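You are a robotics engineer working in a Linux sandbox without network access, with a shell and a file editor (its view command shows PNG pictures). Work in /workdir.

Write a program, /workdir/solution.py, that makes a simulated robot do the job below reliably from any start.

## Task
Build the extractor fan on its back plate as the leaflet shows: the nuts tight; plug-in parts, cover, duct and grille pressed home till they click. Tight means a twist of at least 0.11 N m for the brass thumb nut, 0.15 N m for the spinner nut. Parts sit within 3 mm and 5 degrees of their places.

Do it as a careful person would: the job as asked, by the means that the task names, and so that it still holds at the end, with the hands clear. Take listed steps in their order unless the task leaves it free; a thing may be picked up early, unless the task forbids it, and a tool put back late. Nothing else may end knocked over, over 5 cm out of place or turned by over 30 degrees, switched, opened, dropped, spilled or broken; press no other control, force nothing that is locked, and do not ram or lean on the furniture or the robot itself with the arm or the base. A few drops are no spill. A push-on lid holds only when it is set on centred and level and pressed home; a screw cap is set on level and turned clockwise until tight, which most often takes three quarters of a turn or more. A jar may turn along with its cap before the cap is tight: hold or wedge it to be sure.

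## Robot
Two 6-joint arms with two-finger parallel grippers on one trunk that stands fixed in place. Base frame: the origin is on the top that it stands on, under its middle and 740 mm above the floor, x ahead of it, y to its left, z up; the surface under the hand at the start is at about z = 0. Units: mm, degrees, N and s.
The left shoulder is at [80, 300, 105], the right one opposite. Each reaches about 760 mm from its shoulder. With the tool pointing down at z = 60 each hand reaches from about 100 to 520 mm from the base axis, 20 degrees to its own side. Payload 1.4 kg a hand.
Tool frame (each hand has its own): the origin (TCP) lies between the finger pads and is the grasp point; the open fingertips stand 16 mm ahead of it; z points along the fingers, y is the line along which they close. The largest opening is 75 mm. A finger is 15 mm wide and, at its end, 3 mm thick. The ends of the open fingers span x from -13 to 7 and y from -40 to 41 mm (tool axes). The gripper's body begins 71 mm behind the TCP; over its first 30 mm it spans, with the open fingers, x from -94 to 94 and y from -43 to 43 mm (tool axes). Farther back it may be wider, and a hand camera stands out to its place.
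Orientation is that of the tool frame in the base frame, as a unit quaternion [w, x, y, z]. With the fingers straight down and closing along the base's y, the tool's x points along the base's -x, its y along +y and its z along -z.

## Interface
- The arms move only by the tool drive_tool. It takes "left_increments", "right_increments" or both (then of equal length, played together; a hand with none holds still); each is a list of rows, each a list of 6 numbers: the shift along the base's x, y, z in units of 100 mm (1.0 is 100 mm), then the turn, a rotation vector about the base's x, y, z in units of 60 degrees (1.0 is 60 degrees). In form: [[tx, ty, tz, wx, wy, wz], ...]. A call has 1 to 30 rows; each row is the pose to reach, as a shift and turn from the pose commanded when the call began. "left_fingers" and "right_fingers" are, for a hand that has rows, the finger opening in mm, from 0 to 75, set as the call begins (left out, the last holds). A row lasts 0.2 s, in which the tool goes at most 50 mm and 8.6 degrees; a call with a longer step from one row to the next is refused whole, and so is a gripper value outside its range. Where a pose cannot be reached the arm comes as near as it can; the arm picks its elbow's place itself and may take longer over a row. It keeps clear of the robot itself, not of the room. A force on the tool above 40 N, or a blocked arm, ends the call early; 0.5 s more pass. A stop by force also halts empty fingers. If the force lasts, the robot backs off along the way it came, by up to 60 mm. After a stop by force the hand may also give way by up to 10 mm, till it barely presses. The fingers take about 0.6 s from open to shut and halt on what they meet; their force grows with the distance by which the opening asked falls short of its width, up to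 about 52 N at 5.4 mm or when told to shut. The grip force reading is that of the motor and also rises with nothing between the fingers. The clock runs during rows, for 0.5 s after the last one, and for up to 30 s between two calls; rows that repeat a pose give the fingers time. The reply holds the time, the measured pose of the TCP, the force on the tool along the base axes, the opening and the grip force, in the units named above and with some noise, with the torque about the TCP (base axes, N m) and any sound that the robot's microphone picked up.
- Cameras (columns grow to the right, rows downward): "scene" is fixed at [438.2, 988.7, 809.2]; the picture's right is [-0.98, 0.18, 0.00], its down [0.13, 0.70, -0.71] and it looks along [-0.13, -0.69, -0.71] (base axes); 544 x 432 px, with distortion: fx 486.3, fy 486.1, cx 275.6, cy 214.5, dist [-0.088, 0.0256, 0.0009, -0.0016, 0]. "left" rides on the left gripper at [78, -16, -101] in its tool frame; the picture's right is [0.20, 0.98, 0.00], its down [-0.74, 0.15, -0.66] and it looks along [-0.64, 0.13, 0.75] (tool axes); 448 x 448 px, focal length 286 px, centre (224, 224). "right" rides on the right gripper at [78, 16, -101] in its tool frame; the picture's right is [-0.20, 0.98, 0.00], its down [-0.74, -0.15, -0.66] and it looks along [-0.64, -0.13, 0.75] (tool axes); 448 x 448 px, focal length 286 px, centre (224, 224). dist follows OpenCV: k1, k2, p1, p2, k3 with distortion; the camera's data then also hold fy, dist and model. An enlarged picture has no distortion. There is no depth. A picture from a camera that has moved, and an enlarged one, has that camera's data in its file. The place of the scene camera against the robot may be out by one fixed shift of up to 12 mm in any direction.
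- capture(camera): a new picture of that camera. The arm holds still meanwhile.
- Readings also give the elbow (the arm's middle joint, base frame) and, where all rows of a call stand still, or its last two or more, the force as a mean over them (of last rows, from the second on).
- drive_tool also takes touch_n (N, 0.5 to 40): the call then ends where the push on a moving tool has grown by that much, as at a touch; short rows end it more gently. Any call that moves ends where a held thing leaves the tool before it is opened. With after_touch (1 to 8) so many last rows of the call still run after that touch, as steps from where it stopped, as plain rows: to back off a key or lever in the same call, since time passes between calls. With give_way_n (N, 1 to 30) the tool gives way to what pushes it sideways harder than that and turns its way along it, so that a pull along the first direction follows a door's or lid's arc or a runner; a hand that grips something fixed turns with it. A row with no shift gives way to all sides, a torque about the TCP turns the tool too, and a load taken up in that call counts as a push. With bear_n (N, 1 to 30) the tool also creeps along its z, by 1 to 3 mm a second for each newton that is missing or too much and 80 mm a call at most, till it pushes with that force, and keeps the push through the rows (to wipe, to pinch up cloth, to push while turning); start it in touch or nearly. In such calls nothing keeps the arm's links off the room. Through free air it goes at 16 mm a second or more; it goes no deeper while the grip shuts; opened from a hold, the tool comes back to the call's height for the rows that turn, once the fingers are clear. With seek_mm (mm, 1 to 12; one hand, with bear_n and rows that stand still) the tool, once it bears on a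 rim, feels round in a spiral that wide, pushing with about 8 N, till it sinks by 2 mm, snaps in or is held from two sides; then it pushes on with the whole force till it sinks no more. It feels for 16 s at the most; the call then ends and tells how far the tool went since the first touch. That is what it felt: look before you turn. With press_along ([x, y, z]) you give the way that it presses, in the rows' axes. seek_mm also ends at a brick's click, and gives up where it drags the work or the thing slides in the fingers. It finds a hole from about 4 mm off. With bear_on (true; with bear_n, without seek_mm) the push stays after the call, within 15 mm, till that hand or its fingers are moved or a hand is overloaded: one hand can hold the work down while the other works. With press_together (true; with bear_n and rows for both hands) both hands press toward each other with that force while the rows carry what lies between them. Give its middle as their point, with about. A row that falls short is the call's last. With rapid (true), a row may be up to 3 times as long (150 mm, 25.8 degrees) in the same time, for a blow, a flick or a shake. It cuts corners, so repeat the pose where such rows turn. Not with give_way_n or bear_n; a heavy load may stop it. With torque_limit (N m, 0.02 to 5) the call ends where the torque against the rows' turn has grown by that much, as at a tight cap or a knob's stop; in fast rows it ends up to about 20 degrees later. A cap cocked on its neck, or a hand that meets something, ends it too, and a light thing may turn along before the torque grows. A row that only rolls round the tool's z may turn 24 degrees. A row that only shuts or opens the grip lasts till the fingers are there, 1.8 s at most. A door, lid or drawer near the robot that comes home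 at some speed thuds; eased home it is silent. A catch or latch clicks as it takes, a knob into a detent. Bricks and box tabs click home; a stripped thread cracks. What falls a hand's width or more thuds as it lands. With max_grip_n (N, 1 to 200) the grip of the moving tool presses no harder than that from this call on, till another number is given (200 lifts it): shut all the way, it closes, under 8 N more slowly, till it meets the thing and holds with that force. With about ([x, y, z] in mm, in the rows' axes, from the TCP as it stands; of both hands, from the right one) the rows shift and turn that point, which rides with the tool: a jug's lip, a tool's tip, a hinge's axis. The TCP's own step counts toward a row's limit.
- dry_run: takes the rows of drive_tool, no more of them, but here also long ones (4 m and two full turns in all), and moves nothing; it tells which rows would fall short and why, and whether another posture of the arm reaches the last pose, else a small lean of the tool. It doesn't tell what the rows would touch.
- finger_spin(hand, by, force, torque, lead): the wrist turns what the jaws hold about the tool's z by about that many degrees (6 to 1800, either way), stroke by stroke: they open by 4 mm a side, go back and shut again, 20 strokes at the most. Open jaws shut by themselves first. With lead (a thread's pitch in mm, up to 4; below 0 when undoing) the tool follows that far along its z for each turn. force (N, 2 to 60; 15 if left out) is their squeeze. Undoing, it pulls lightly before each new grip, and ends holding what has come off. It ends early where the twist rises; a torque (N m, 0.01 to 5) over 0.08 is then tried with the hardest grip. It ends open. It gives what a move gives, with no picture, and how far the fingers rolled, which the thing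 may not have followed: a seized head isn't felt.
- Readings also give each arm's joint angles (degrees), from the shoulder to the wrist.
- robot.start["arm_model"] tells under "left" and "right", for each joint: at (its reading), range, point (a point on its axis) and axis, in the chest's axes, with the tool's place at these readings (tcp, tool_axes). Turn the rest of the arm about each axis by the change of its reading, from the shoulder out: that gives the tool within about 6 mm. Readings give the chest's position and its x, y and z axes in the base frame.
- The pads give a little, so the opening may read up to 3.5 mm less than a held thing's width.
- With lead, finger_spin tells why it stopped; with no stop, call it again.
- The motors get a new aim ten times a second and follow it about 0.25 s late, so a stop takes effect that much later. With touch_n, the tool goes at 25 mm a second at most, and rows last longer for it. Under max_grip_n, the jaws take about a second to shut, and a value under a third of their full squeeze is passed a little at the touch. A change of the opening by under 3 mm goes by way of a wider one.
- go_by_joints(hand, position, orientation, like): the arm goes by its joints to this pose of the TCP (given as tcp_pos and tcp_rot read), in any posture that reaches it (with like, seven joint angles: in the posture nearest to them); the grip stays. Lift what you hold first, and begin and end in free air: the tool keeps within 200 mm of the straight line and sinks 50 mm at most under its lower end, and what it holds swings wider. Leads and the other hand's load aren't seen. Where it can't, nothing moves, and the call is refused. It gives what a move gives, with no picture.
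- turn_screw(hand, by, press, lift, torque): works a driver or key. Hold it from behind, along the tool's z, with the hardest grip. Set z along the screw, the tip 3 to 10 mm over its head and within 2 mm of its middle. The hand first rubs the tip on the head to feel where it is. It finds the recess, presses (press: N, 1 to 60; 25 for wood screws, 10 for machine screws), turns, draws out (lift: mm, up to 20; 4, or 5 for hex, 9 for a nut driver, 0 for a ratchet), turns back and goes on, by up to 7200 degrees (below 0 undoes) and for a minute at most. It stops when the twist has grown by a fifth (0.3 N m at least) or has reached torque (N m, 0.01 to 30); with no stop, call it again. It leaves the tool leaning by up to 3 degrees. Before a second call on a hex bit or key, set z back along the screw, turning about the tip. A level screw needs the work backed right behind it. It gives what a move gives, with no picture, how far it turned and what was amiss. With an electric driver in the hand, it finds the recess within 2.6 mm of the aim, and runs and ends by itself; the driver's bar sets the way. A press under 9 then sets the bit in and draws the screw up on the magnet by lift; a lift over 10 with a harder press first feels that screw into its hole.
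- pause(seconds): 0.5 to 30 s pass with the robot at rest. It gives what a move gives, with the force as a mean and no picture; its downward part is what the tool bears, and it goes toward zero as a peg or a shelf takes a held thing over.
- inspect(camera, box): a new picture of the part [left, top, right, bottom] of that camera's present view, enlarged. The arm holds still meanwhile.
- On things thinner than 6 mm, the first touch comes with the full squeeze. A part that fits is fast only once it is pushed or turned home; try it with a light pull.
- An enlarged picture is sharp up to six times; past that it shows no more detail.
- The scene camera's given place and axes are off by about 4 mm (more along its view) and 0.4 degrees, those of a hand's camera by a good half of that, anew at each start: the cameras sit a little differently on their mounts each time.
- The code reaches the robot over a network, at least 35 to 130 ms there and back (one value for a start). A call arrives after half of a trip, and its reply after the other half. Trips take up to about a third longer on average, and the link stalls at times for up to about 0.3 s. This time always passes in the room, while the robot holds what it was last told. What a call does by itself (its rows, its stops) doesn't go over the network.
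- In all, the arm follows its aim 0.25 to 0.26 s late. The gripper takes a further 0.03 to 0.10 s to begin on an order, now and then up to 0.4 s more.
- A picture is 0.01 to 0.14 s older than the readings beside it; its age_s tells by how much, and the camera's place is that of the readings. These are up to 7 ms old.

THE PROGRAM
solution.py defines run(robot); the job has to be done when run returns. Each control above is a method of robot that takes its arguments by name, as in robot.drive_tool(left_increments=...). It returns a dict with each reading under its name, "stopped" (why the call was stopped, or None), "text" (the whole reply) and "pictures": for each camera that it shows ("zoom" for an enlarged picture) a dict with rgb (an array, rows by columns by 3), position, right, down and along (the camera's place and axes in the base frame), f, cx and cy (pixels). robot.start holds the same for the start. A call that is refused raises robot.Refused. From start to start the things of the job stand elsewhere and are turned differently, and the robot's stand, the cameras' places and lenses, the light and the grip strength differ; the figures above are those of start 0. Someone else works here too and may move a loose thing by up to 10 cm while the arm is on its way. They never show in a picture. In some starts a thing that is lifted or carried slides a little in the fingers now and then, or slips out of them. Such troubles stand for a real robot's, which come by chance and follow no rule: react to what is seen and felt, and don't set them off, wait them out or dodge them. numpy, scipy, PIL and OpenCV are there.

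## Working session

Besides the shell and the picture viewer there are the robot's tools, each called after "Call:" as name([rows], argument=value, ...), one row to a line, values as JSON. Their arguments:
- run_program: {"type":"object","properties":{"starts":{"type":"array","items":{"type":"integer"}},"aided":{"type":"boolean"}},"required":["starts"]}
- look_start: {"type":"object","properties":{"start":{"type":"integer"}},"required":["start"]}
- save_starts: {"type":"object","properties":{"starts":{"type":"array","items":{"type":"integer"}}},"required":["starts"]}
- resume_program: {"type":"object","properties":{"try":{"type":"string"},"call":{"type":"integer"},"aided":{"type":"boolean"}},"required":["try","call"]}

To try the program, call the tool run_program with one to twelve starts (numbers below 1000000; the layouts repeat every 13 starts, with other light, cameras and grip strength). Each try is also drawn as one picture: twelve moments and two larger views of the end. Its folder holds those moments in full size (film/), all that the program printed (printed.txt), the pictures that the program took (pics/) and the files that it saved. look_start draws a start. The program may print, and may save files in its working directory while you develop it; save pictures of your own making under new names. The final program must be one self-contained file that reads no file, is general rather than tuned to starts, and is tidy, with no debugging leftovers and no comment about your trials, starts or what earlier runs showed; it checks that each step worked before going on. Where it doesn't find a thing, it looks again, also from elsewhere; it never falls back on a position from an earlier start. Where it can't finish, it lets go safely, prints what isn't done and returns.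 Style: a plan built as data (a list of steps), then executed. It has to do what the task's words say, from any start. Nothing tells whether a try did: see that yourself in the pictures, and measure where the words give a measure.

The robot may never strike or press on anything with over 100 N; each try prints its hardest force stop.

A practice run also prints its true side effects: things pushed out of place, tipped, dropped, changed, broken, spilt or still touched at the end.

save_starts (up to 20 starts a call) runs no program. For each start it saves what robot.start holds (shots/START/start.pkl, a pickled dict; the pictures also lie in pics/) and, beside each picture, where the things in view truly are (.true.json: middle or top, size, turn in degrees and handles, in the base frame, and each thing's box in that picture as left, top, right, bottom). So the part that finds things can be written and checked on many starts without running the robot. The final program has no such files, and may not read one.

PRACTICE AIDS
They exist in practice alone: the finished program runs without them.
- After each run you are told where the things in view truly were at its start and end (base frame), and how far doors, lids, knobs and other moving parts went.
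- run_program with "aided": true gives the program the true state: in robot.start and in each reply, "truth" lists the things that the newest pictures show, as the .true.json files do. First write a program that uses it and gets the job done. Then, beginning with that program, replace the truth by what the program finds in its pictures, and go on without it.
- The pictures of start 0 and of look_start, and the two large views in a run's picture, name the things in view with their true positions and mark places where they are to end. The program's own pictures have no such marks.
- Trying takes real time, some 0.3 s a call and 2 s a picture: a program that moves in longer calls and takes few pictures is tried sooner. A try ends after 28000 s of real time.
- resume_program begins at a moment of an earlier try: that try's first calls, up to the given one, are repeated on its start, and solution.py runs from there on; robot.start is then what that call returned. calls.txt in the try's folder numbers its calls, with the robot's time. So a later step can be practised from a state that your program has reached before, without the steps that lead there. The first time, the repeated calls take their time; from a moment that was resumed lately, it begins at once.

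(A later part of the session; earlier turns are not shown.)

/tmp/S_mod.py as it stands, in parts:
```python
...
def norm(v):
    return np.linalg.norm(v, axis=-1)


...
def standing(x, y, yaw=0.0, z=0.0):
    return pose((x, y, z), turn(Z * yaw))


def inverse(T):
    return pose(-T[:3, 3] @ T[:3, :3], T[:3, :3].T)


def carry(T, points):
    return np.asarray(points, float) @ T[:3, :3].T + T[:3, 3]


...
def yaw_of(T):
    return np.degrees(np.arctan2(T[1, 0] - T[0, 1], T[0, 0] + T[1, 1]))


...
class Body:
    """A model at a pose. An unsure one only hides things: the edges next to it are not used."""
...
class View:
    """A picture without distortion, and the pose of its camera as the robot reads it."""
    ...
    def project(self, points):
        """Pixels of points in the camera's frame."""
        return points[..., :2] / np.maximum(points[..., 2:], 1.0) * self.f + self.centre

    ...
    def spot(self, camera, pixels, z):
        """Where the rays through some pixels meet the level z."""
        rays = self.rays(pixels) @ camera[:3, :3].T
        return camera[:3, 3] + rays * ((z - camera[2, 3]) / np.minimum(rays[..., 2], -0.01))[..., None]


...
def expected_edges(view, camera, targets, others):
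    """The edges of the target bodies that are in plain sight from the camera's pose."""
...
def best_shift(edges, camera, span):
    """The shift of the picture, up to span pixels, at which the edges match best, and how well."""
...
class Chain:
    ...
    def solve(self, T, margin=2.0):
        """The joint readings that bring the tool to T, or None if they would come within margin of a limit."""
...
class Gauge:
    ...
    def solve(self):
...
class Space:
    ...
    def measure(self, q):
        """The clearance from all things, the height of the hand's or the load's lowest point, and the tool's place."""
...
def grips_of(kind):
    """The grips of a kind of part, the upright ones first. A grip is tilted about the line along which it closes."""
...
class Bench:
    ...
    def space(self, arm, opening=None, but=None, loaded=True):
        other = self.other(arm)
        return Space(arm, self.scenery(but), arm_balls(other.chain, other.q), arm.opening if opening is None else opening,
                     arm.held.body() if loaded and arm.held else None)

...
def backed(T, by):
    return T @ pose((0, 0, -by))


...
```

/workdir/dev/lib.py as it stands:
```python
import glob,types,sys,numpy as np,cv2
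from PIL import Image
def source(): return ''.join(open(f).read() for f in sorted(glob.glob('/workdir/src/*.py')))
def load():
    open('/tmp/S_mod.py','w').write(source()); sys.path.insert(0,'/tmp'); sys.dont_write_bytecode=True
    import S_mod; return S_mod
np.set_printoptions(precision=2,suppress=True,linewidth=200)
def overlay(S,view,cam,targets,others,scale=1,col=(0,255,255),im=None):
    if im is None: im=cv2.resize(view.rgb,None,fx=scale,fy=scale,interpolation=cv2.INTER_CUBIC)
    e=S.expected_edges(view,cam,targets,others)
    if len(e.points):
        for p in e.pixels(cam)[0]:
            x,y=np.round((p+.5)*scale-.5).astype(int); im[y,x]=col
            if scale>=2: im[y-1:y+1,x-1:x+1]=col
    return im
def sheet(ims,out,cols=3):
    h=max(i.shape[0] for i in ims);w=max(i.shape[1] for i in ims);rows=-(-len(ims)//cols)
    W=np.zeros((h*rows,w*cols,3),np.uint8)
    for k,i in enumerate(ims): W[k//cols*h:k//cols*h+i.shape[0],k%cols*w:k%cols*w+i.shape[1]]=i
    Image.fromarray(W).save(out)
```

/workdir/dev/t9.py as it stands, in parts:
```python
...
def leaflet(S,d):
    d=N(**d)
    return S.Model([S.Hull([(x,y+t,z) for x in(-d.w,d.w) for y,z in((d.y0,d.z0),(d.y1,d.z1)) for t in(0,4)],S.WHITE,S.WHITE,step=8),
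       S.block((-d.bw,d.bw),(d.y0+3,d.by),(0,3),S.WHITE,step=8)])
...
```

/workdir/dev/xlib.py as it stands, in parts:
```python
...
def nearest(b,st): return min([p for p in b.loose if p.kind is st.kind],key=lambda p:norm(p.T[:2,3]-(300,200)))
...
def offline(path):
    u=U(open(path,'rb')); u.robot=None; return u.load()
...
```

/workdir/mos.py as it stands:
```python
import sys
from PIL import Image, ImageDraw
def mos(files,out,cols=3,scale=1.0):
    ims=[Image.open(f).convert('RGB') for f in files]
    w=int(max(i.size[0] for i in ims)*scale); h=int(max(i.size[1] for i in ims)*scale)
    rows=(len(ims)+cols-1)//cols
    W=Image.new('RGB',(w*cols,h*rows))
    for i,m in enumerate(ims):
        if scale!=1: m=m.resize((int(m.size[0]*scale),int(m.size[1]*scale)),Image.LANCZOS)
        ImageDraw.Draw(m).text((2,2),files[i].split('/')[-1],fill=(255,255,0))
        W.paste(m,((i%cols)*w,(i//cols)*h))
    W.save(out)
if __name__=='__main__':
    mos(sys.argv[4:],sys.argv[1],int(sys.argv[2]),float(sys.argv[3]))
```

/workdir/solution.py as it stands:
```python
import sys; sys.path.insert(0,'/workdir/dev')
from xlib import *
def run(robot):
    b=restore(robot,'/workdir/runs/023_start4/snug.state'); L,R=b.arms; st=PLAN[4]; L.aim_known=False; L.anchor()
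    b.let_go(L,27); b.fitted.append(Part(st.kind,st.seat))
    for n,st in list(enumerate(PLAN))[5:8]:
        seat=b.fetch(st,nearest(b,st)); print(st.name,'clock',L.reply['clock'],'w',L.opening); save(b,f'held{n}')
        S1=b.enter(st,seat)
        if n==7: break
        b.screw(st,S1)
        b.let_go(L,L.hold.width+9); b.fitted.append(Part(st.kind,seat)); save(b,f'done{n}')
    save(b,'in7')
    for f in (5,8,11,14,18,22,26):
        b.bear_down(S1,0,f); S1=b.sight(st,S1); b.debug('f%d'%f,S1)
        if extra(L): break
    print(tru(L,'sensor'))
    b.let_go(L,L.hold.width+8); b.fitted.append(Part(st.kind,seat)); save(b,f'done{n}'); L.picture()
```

```bash
cd /workdir; tail -5 runs/027_start4/calls.txt; ls runs; ls start0/pics; cat dev/mock.py
```

```text
435 961.3 s go_by_joints
436 962.7 s drive_tool
437 963.9 s drive_tool
438 965.1 s drive_tool
439 967.1 s drive_tool
002_start6
003_start6
004_start6
005_start6
006_start6
007_start6
008_start0
008_start10
008_start9
009_start0
009_start10
010_start4
011_start4
012_start0
012_start4
012_start9
013_start0
013_start4
013_start9
014_start17
014_start22
015_start4
016_start4
017_start4
018_start4
019_start4
020_start4
021_start4
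022_start4
023_start4
024_start4
025_start4
026_start4
027_start4
000_left.json
000_left.png
000_right.json
000_right.png
000_scene.json
000_scene.png
"""Offline stand-in for the robot: kinematics, dead bands, ray-cast pictures. Catches crashes only."""
import sys,json,runpy,os,time; sys.path.insert(0,'/workdir/dev')
import lib,numpy as np,cv2; S=lib.load()
from scipy.spatial.transform import Rotation
NAMES={'motor grommet':'grommet','fan motor':'motor','impeller':'impeller','brass thumb nut':'thumb nut','spinner nut':'spinner nut','motor capacitor':'capacitor','timer module':'timer','damp sensor':'damp sensor','wiring cover':'cover','fan duct':'duct','fan grille':'grille'}
def truth_bodies(truth):
    out=[]
    for t in truth:
        T=S.standing(*t['centre'][:2],t['yaw'])
        if 'leaflet' in t['name']: out.append(S.Body(S.LEAFLET,T))
        elif t['name'] in NAMES: out.append(S.Body(S.MODELS[NAMES[t['name']]],T@S.pose((0,-11*(t['name']=='fan motor'),0))))
    return out
class Robot:
    class Refused(Exception): pass
    def __init__(s,n,plate=(376,212,-92)):
        rng=np.random.default_rng(n); s.truth=json.load(open(f'/workdir/shots/{n%13}/pics/000_scene.true.json'))['things']
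        s.bodies=truth_bodies(s.truth)+[S.Body(S.PLATE,S.standing(*plate)),S.Body(S.MAST,np.eye(4))]+[S.Body(S.ARM_FOOT,S.pose((60,y,0))) for y in(300,-300)]
        s.ch={h:S.Chain(h,S.FLAW_MEAN+rng.normal(size=21)*S.FLAW_SPREAD*.6) for h in('left','right')}; s.id={h:S.Chain(h) for h in s.ch}
        s.q={h:np.array([.6,24.7,76.4,79.1,89.2,.7]) for h in s.ch}; s.cmd={h:s.id[h].tool(s.q[h]) for h in s.ch}; s.w={h:75. for h in s.ch}; s.t=0; s.calls=0
        s.start=s.reply(); s.start['truth']=s.truth
    def reply(s):
        s.calls+=1; r=dict(stopped=None,clock=s.t,text='')
        for h in s.ch:
            r.update({h+'_tcp_pos':s.id[h].tool(s.q[h])[:3,3].round(1).tolist(),h+'_joint angles':np.insert(s.q[h],2,0).round(1).tolist(),h+'_grip_width':s.w[h],h+'_grasp_force':0.,h+'_wrist_force':[0,0,0],h+'_moment':[0,0,0]})
        return r
    def step(s,h,T):
        q=s.id[h].solve(T,-.01); assert q is not None,'row out of reach'
        e=q-s.q[h]; s.q[h]=s.q[h]+np.sign(e)*np.maximum(abs(e)-S.FRICTION,0); s.t+=.2
    def drive_tool(s,**k):
        for h in s.ch:
            rows=k.get(h+'_increments')
            if rows is None: continue
            assert 1<=len(rows)<=30; s.w[h]=k.get(h+'_fingers',s.w[h]); last=s.cmd[h]
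            for r in rows:
                T=S.pose(s.cmd[h][:3,3]+np.array(r[:3])*100,S.turn(np.array(r[3:])*60)@s.cmd[h][:3,:3]); g=S.gap(last,T); last=T
                if S.norm(g[:3])>50 or S.norm(g[3:])>8.6: raise s.Refused(f'step too long {g}')
                s.step(h,T)
            s.cmd[h]=last
        s.t+=.6; return s.reply()
    def go_by_joints(s,hand,position,orientation,like=None):
        s.cmd[hand]=S.pose(position,Rotation.from_quat(np.roll(orientation,-1)).as_matrix()); s.step(hand,s.cmd[hand]); return s.reply()
    def pause(s,seconds): s.t+=seconds; return s.reply()
    def render(s,h,f,c):
        cam=s.ch[h].camera(s.q[h]); u,v=np.meshgrid(np.arange(448)+.5,np.arange(448)+.5); rays=S.unit(np.stack([(u-c[0])/f,(v-c[1])/f,1+0*u],-1).reshape(-1,3))@cam[:3,:3].T
        _,t,_=S.cast(s.bodies+[S.Body(S.hand_model(round(s.w[h])),s.ch[h].tool(s.q[h]))],cam[:3,3],rays); rd=s.id[h].camera(s.q[h])
        return dict(rgb=cv2.GaussianBlur((np.exp(t)-8).reshape(448,448,3),(0,0),.6).clip(0,255).astype(np.uint8),f=f,cx=c[0],cy=c[1],position=rd[:3,3],right=rd[:3,0],down=rd[:3,1],along=rd[:3,2])
    def capture(s,camera): return dict(pictures={camera:s.render(camera,285.5,(224,224))})
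    def inspect(s,camera,box):
        k=448/max(box[2]-box[0],box[3]-box[1]); return dict(pictures=dict(zoom=s.render(camera,285.5*k,((224-box[0])*k,(224-box[1])*k))))
if __name__=='__main__':
    os.makedirs('/tmp/mock',exist_ok=True); os.chdir('/tmp/mock'); r=Robot(int(sys.argv[1])); t=time.time()
    runpy.run_path('/workdir/solution.py')['run'](r); print('mock done: sim',r.t,'calls',r.calls,'real',time.time()-t, [r.ch[h].flaws for h in r.ch])
```

View /workdir/shots/4/pics/000_scene.png

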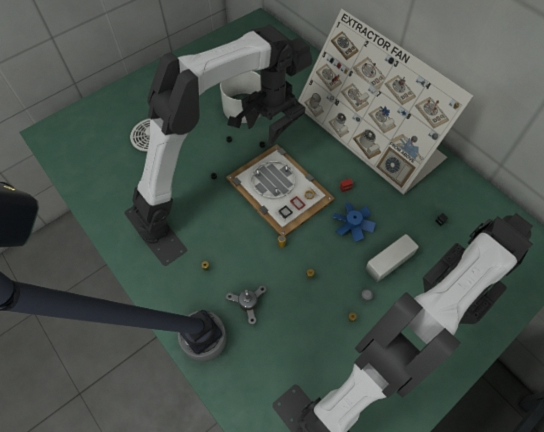

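```bash
cd /workdir; cat > dev/t22.py <<'E'
from xlib import *
b=offline('/workdir/runs/027_start4/done6.state')
p=nearest(b,PLAN[7]); print(p.T[:3,3],yaw_of(p.T), b.leaflet[:3,3], yaw_of(b.leaflet))
R=b.right; print(R.chain.base,R.q,b.left.q)
for g in grips_of(p.kind):
    T=p.T@g.T
    qs=[R.chain.solve(backed(T,g.back*s),3.0) for s in (0,.5,1)]
    if qs[0] is not None:
        sp=b.space(R,g.opening,but=p)
        print(g.tilt,g.width,g.fits,[None if q is None else (q.round(),round(sp.measure(q)[0],1)) for q in qs])
E
cd dev; python t22.py; python - <<'E'
import json,numpy as np
for l in range(13):
    t=json.load(open(f'/workdir/shots/{l}/pics/000_scene.true.json'))['things']
    out=[]
    for x in t:
        c=np.array(x['centre'][:2]); r=min(np.linalg.norm(c-(60,300)),np.linalg.norm(c-(60,-300)))
        if (r>520 or r<150) and 'leaflet' not in x['name']: out.append((x['name'].split()[-1],x['centre'][:2],round(r)))
    print(l,len(t),out)
E
```

```text
[ 633. -142.    0.] -95.0 [711. 186.   0.] -89.0
[  42.4  -298.68    3.06] [-10.77 -11.86 105.36  83.6   89.07   1.41] [18.14 18.83 92.71 67.58 90.98 32.71]
-38 20 True [(array([ 17.,  59.,  43.,  46., 102.,  21.]), np.float64(-1.7)), (array([ 18.,  55.,  48.,  46., 103.,  21.]), np.float64(12.8)), (array([ 18.,  51.,  51.,  46., 103.,  21.]), np.float64(27.3))]
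-44 20 True [(array([ 18.,  52.,  60.,  31., 105.,  20.]), np.float64(-16.3)), (array([ 19.,  48.,  64.,  31., 105.,  20.]), np.float64(-1.8)), (array([ 19.,  44.,  68.,  31., 106.,  21.]), np.float64(12.7))]
-50 20 True [(array([ 19.,  48.,  72.,  18., 107.,  19.]), np.float64(-21.4)), (array([ 20.,  43.,  77.,  18., 108.,  19.]), np.float64(-16.7)), (array([ 20.,  38.,  81.,  18., 108.,  20.]), np.float64(-2.2))]
0 16 [('grommet', [610.0, 436.0], 567), ('nut', [526.0, 67.0], 521), ('duct', [641.0, 231.0], 585)]
1 15 [('grommet', [194.0, 237.0], 148), ('nut', [140.0, 279.0], 83), ('cover', [651.0, -29.0], 650)]
2 15 [('grommet', [684.0, 339.0], 625), ('motor', [132.0, 204.0], 120), ('duct', [602.0, 219.0], 548)]
3 15 [('impeller', [204.0, -340.0], 149), ('nut', [590.0, -5.0], 607), ('duct', [639.0, 209.0], 586)]
4 16 [('sensor', [633.0, -142.0], 594)]
5 16 [('grommet', [207.0, 285.0], 148), ('cover', [653.0, -79.0], 633)]
6 15 [('impeller', [510.0, 14.0], 533)]
7 16 [('duct', [665.0, 217.0], 611)]
8 15 [('grommet', [153.0, 194.0], 141)]
9 16 [('duct', [712.0, 193.0], 661)]
10 16 [('grommet', [644.0, 101.0], 617), ('nut', [616.0, 53.0], 608), ('nut', [512.0, 4.0], 540), ('duct', [684.0, 253.0], 626)]
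11 16 [('grommet', [137.0, 248.0], 93), ('nut', [149.0, 211.0], 126)]
12 15 [('duct', [718.0, 274.0], 659), ('grille', [606.0, 440.0], 564)]
```

```bash
cd /workdir; cat dev/cam.py | head -40; python - <<'E'
import json
t=json.load(open('/workdir/shots/1/pics/000_scene.true.json'))
print(t.keys()); print([ (x['name'],x['centre'],x['yaw']) for x in t['things']]); print(open('/workdir/shots/1/pics/000_scene.json').read())
E
```

```text
import numpy as np, cv2, json
from PIL import Image
class View:
    def __init__(s,p):
        s.rgb=np.asarray(p['rgb']); s.T=np.eye(4); R=np.array([p['right'],p['down'],p['along']],float).T
        u,_,vt=np.linalg.svd(R); s.T[:3,:3]=u@vt; s.T[:3,3]=p['position']
        s.f=np.array([p['f'],p.get('fy',p['f'])]); s.c=np.array([p['cx'],p['cy']]); s.dist=np.array(p['dist']) if 'dist' in p else None
    def proj(s,P,T=None):
        T=s.T if T is None else T
        q=(np.asarray(P,float)-T[:3,3])@T[:3,:3]; x=q[...,:2]/q[...,2:]
        if s.dist is not None:
            k1,k2,p1,p2,k3=s.dist; r=(x**2).sum(-1); a,b=x[...,0],x[...,1]; g=1+k1*r+k2*r*r+k3*r**3
            x=np.stack([a*g+2*p1*a*b+p2*(r+2*a*a),b*g+p1*(r+2*b*b)+2*p2*a*b],-1)
        return x*s.f+s.c-0.5
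    def back(s,uv,z):
        x=(np.asarray(uv,float)+0.5-s.c)/s.f
        d=np.concatenate([x,np.ones(x.shape[:-1]+(1,))],-1)@s.T[:3,:3].T
        return s.T[:3,3]+d*((z-s.T[2,3])/d[...,2:])
def load(f):
    p=json.load(open(f.replace('.png','.json'))); p['rgb']=np.array(Image.open(f).convert('RGB')); return View(p)
def rectify(v,T,x0,x1,y0,y1,z,res,Tc=None):
    xs=np.arange(x0,x1,res)+res/2; ys=np.arange(y1,y0,-res)-res/2
    X,Y=np.meshgrid(xs,ys); P=np.stack([X,Y,np.full_like(X,z)],-1)@T[:3,:3].T+T[:3,3]
    uv=v.proj(P,Tc).astype(np.float32)
    return cv2.remap(v.rgb,uv[...,0],uv[...,1],cv2.INTER_CUBIC)
def grid(im,x0,x1,y0,y1,res,step=10):
    im=im.copy()
    for x in np.arange(np.ceil(x0/step)*step,x1,step):
        c=int(round((x-x0)/res)); im[::4,min(c,im.shape[1]-1)]=(0,255,255); cv2.putText(im,'%g'%x,(c+1,10),0,0.33,(255,255,0))
    for y in np.arange(np.ceil(y0/step)*step,y1,step):
        r=min(int(round((y1-y)/res)),im.shape[0]-1); im[r,::4]=(0,255,255); cv2.putText(im,'%g'%y,(1,r-1),0,0.33,(255,255,0))
    return im
dict_keys(['time_s', 'things'])
[('motor grommet', [504.0, 351.0, 5.0], -62.0), ('motor grommet', [194.0, 237.0, 5.0], -144.0), ('fan motor', [295.0, 32.0, 39.0], 56.0), ('impeller', [449.0, 61.0, 15.0], -153.0), ('brass thumb nut', [140.0, 279.0, 11.0], 92.0), ('brass thumb nut', [373.0, 493.0, 11.0], 84.0), ('brass thumb nut', [388.0, 434.0, 11.0], -151.0), ('spinner nut', [160.0, 39.0, 10.0], -143.0), ('motor capacitor', [485.0, -124.0, 16.0], 84.0), ('timer module', [346.0, 135.0, 15.0], -75.0), ('damp sensor', [158.0, -53.0, 13.0], 153.0), ('wiring cover', [651.0, -29.0, 21.0], 16.0), ('fan duct', [460.0, 530.0, 46.0], -90.0), ('fan grille', [178.0, 555.0, 12.0], 131.0), ('fan leaflet', [718.0, 271.0, 133.0], -92.0)]
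{"position": [-64.5, 0.8, 1461.1], "right": [0.4321, -0.9018, 0.0], "down": [-0.851, -0.4078, -0.3309], "along": [0.2984, 0.143, -0.9437], "f": 533.3, "cx": 275.6, "cy": 214.5, "fy": 533.1, "dist": [-0.088, 0.0256, 0.0009, -0.0016, 0], "model": "radial", "age_s": 0.058}
```

```bash
cd /workdir; python mos.py /tmp/lay.png 4 0.8 $(for i in 0 1 2 3 5 6 7 8 9 10 11 12; do echo shots/$i/pics/000_scene.png; done)
```

```text
(no output)
```

View /tmp/lay.png

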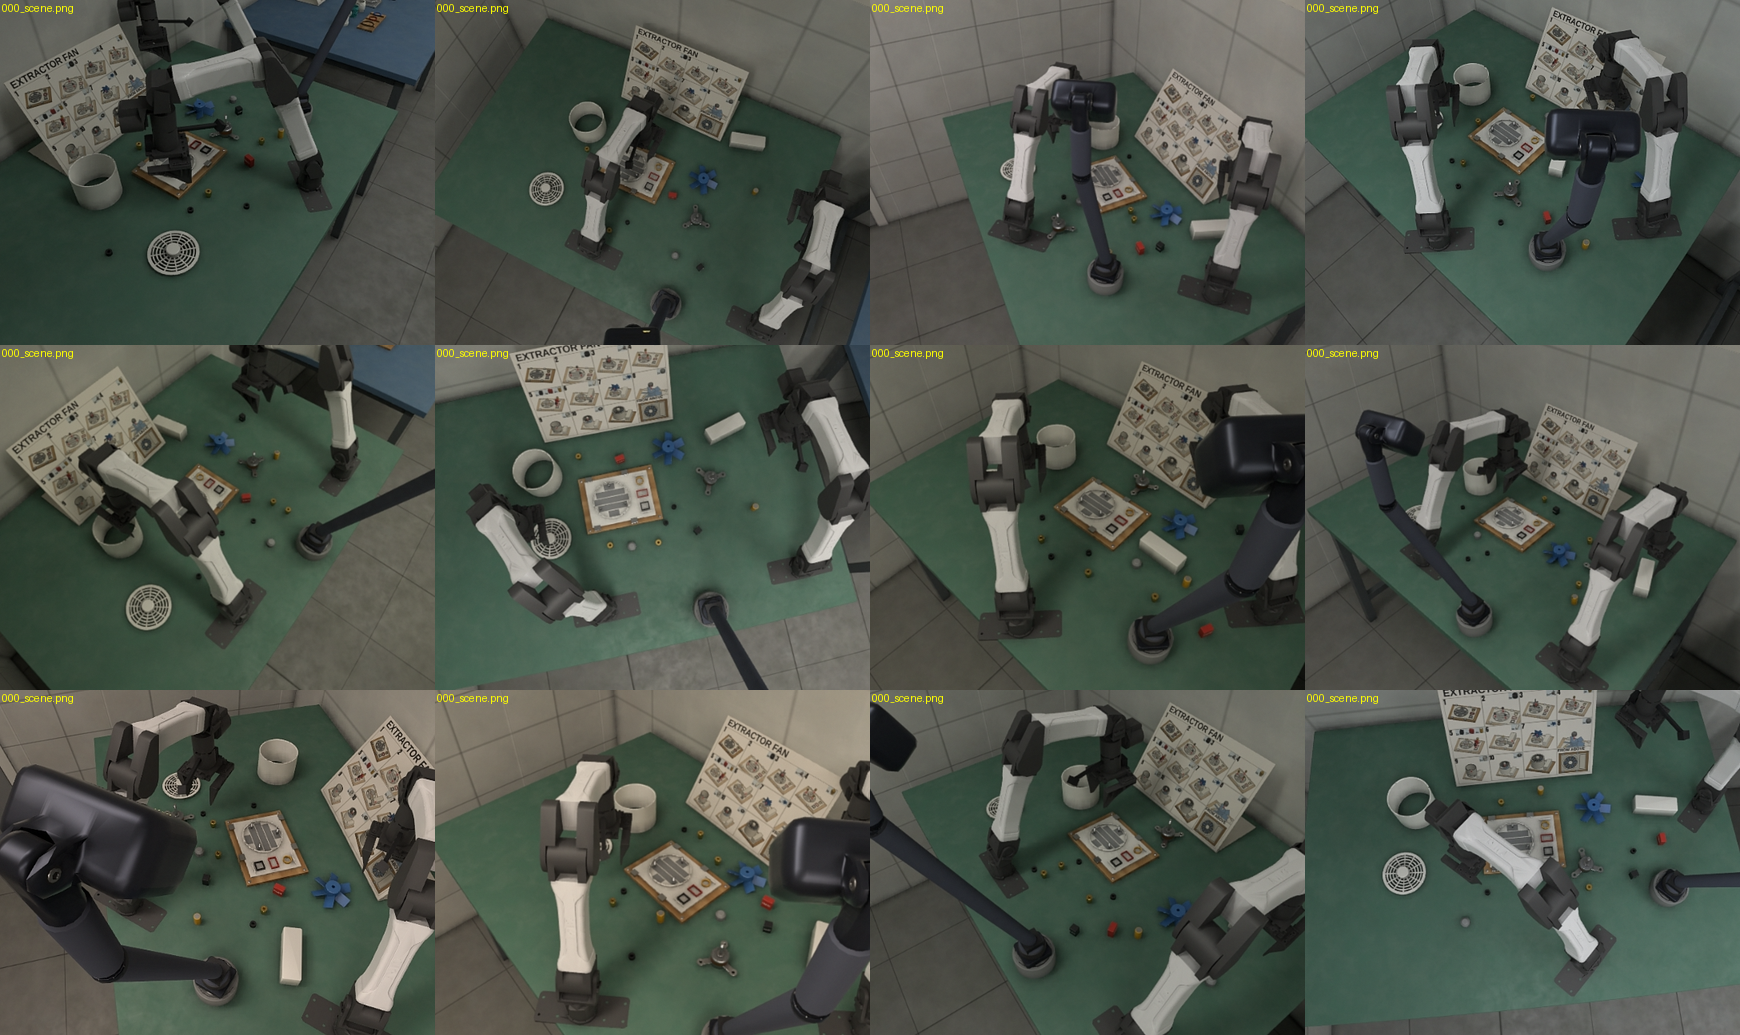

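```bash
cd /workdir/dev; cat > t23.py <<'E'
from xlib import *
from PIL import Image
out={}
for l in range(13):
    f=f'/workdir/shots/{l}/pics/000_scene.png'; p=json.load(open(f.replace('.png','.json'))); rgb=np.array(Image.open(f).convert('RGB'))
    K=np.array([[p['f'],0,p['cx']-.5],[0,p['fy'],p['cy']-.5],[0,0,1]]); K2=K.copy(); K2[0,0]=K2[1,1]=2*p['f']; K2[:2,2]=2*np.array([p['cx'],p['cy']])-.5
    m=cv2.initUndistortRectifyMap(K,np.array(p['dist']),None,K2,(1088,864),cv2.CV_32FC1)
    p.update(rgb=cv2.remap(rgb,*m,cv2.INTER_CUBIC),f=2*p['f'],cx=2*p['cx'],cy=2*p['cy']); v=View(p); cam=v.read
    best=(0,)
    for yaw in range(-180,-59,4):
        e=expected_edges(v,cam,[Body(PLATE,standing(400,170,yaw))],[])
        for dx,dy in product((-40,40),(-100,0,100)):
            e=expected_edges(v,cam,[Body(PLATE,standing(400+dx,170+dy,yaw))],[])
            s,mer=best_shift(e,cam,48)
            if mer>best[0]:
                c=np.array([400+dx,170+dy,18.]); best=(mer,v.spot(cam,v.project(carry(inverse(cam),c))+s,18),yaw)
    T=standing(*best[1][:2],best[2])
    r=fit([v],cam,[Body(PLATE,T)],[],T,[20,20,1,.1,.1,5],[8,5,3,2]); T=r.move@T
    print(l,round(best[0],2),round(r.match,2),T[:2,3].round(),round(yaw_of(T))); out[l]=(*T[:2,3].round().tolist(),round(yaw_of(T)))
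json.dump(out,open('plates.json','w'))
E
python t23.py
```

```text
0 0.62 0.54 [420. 159.] -135
1 0.57 0.59 [370. 311.] -90
2 0.54 0.64 [396. 135.] -135
3 0.73 0.8 [430. 104.] -135
4 0.68 0.77 [379. 219.] -90
5 0.44 0.45 [382. 118.] -90
6 0.66 0.86 [386. 216.] -90
7 0.72 0.78 [422.  97.] -135
8 0.68 0.77 [381. 212.] -90
9 0.7 0.81 [435.  93.] -135
10 0.7 0.76 [461. 140.] -135
11 0.64 0.8 [388. 215.] -90
12 0.53 0.57 [429. 168.] -135
```

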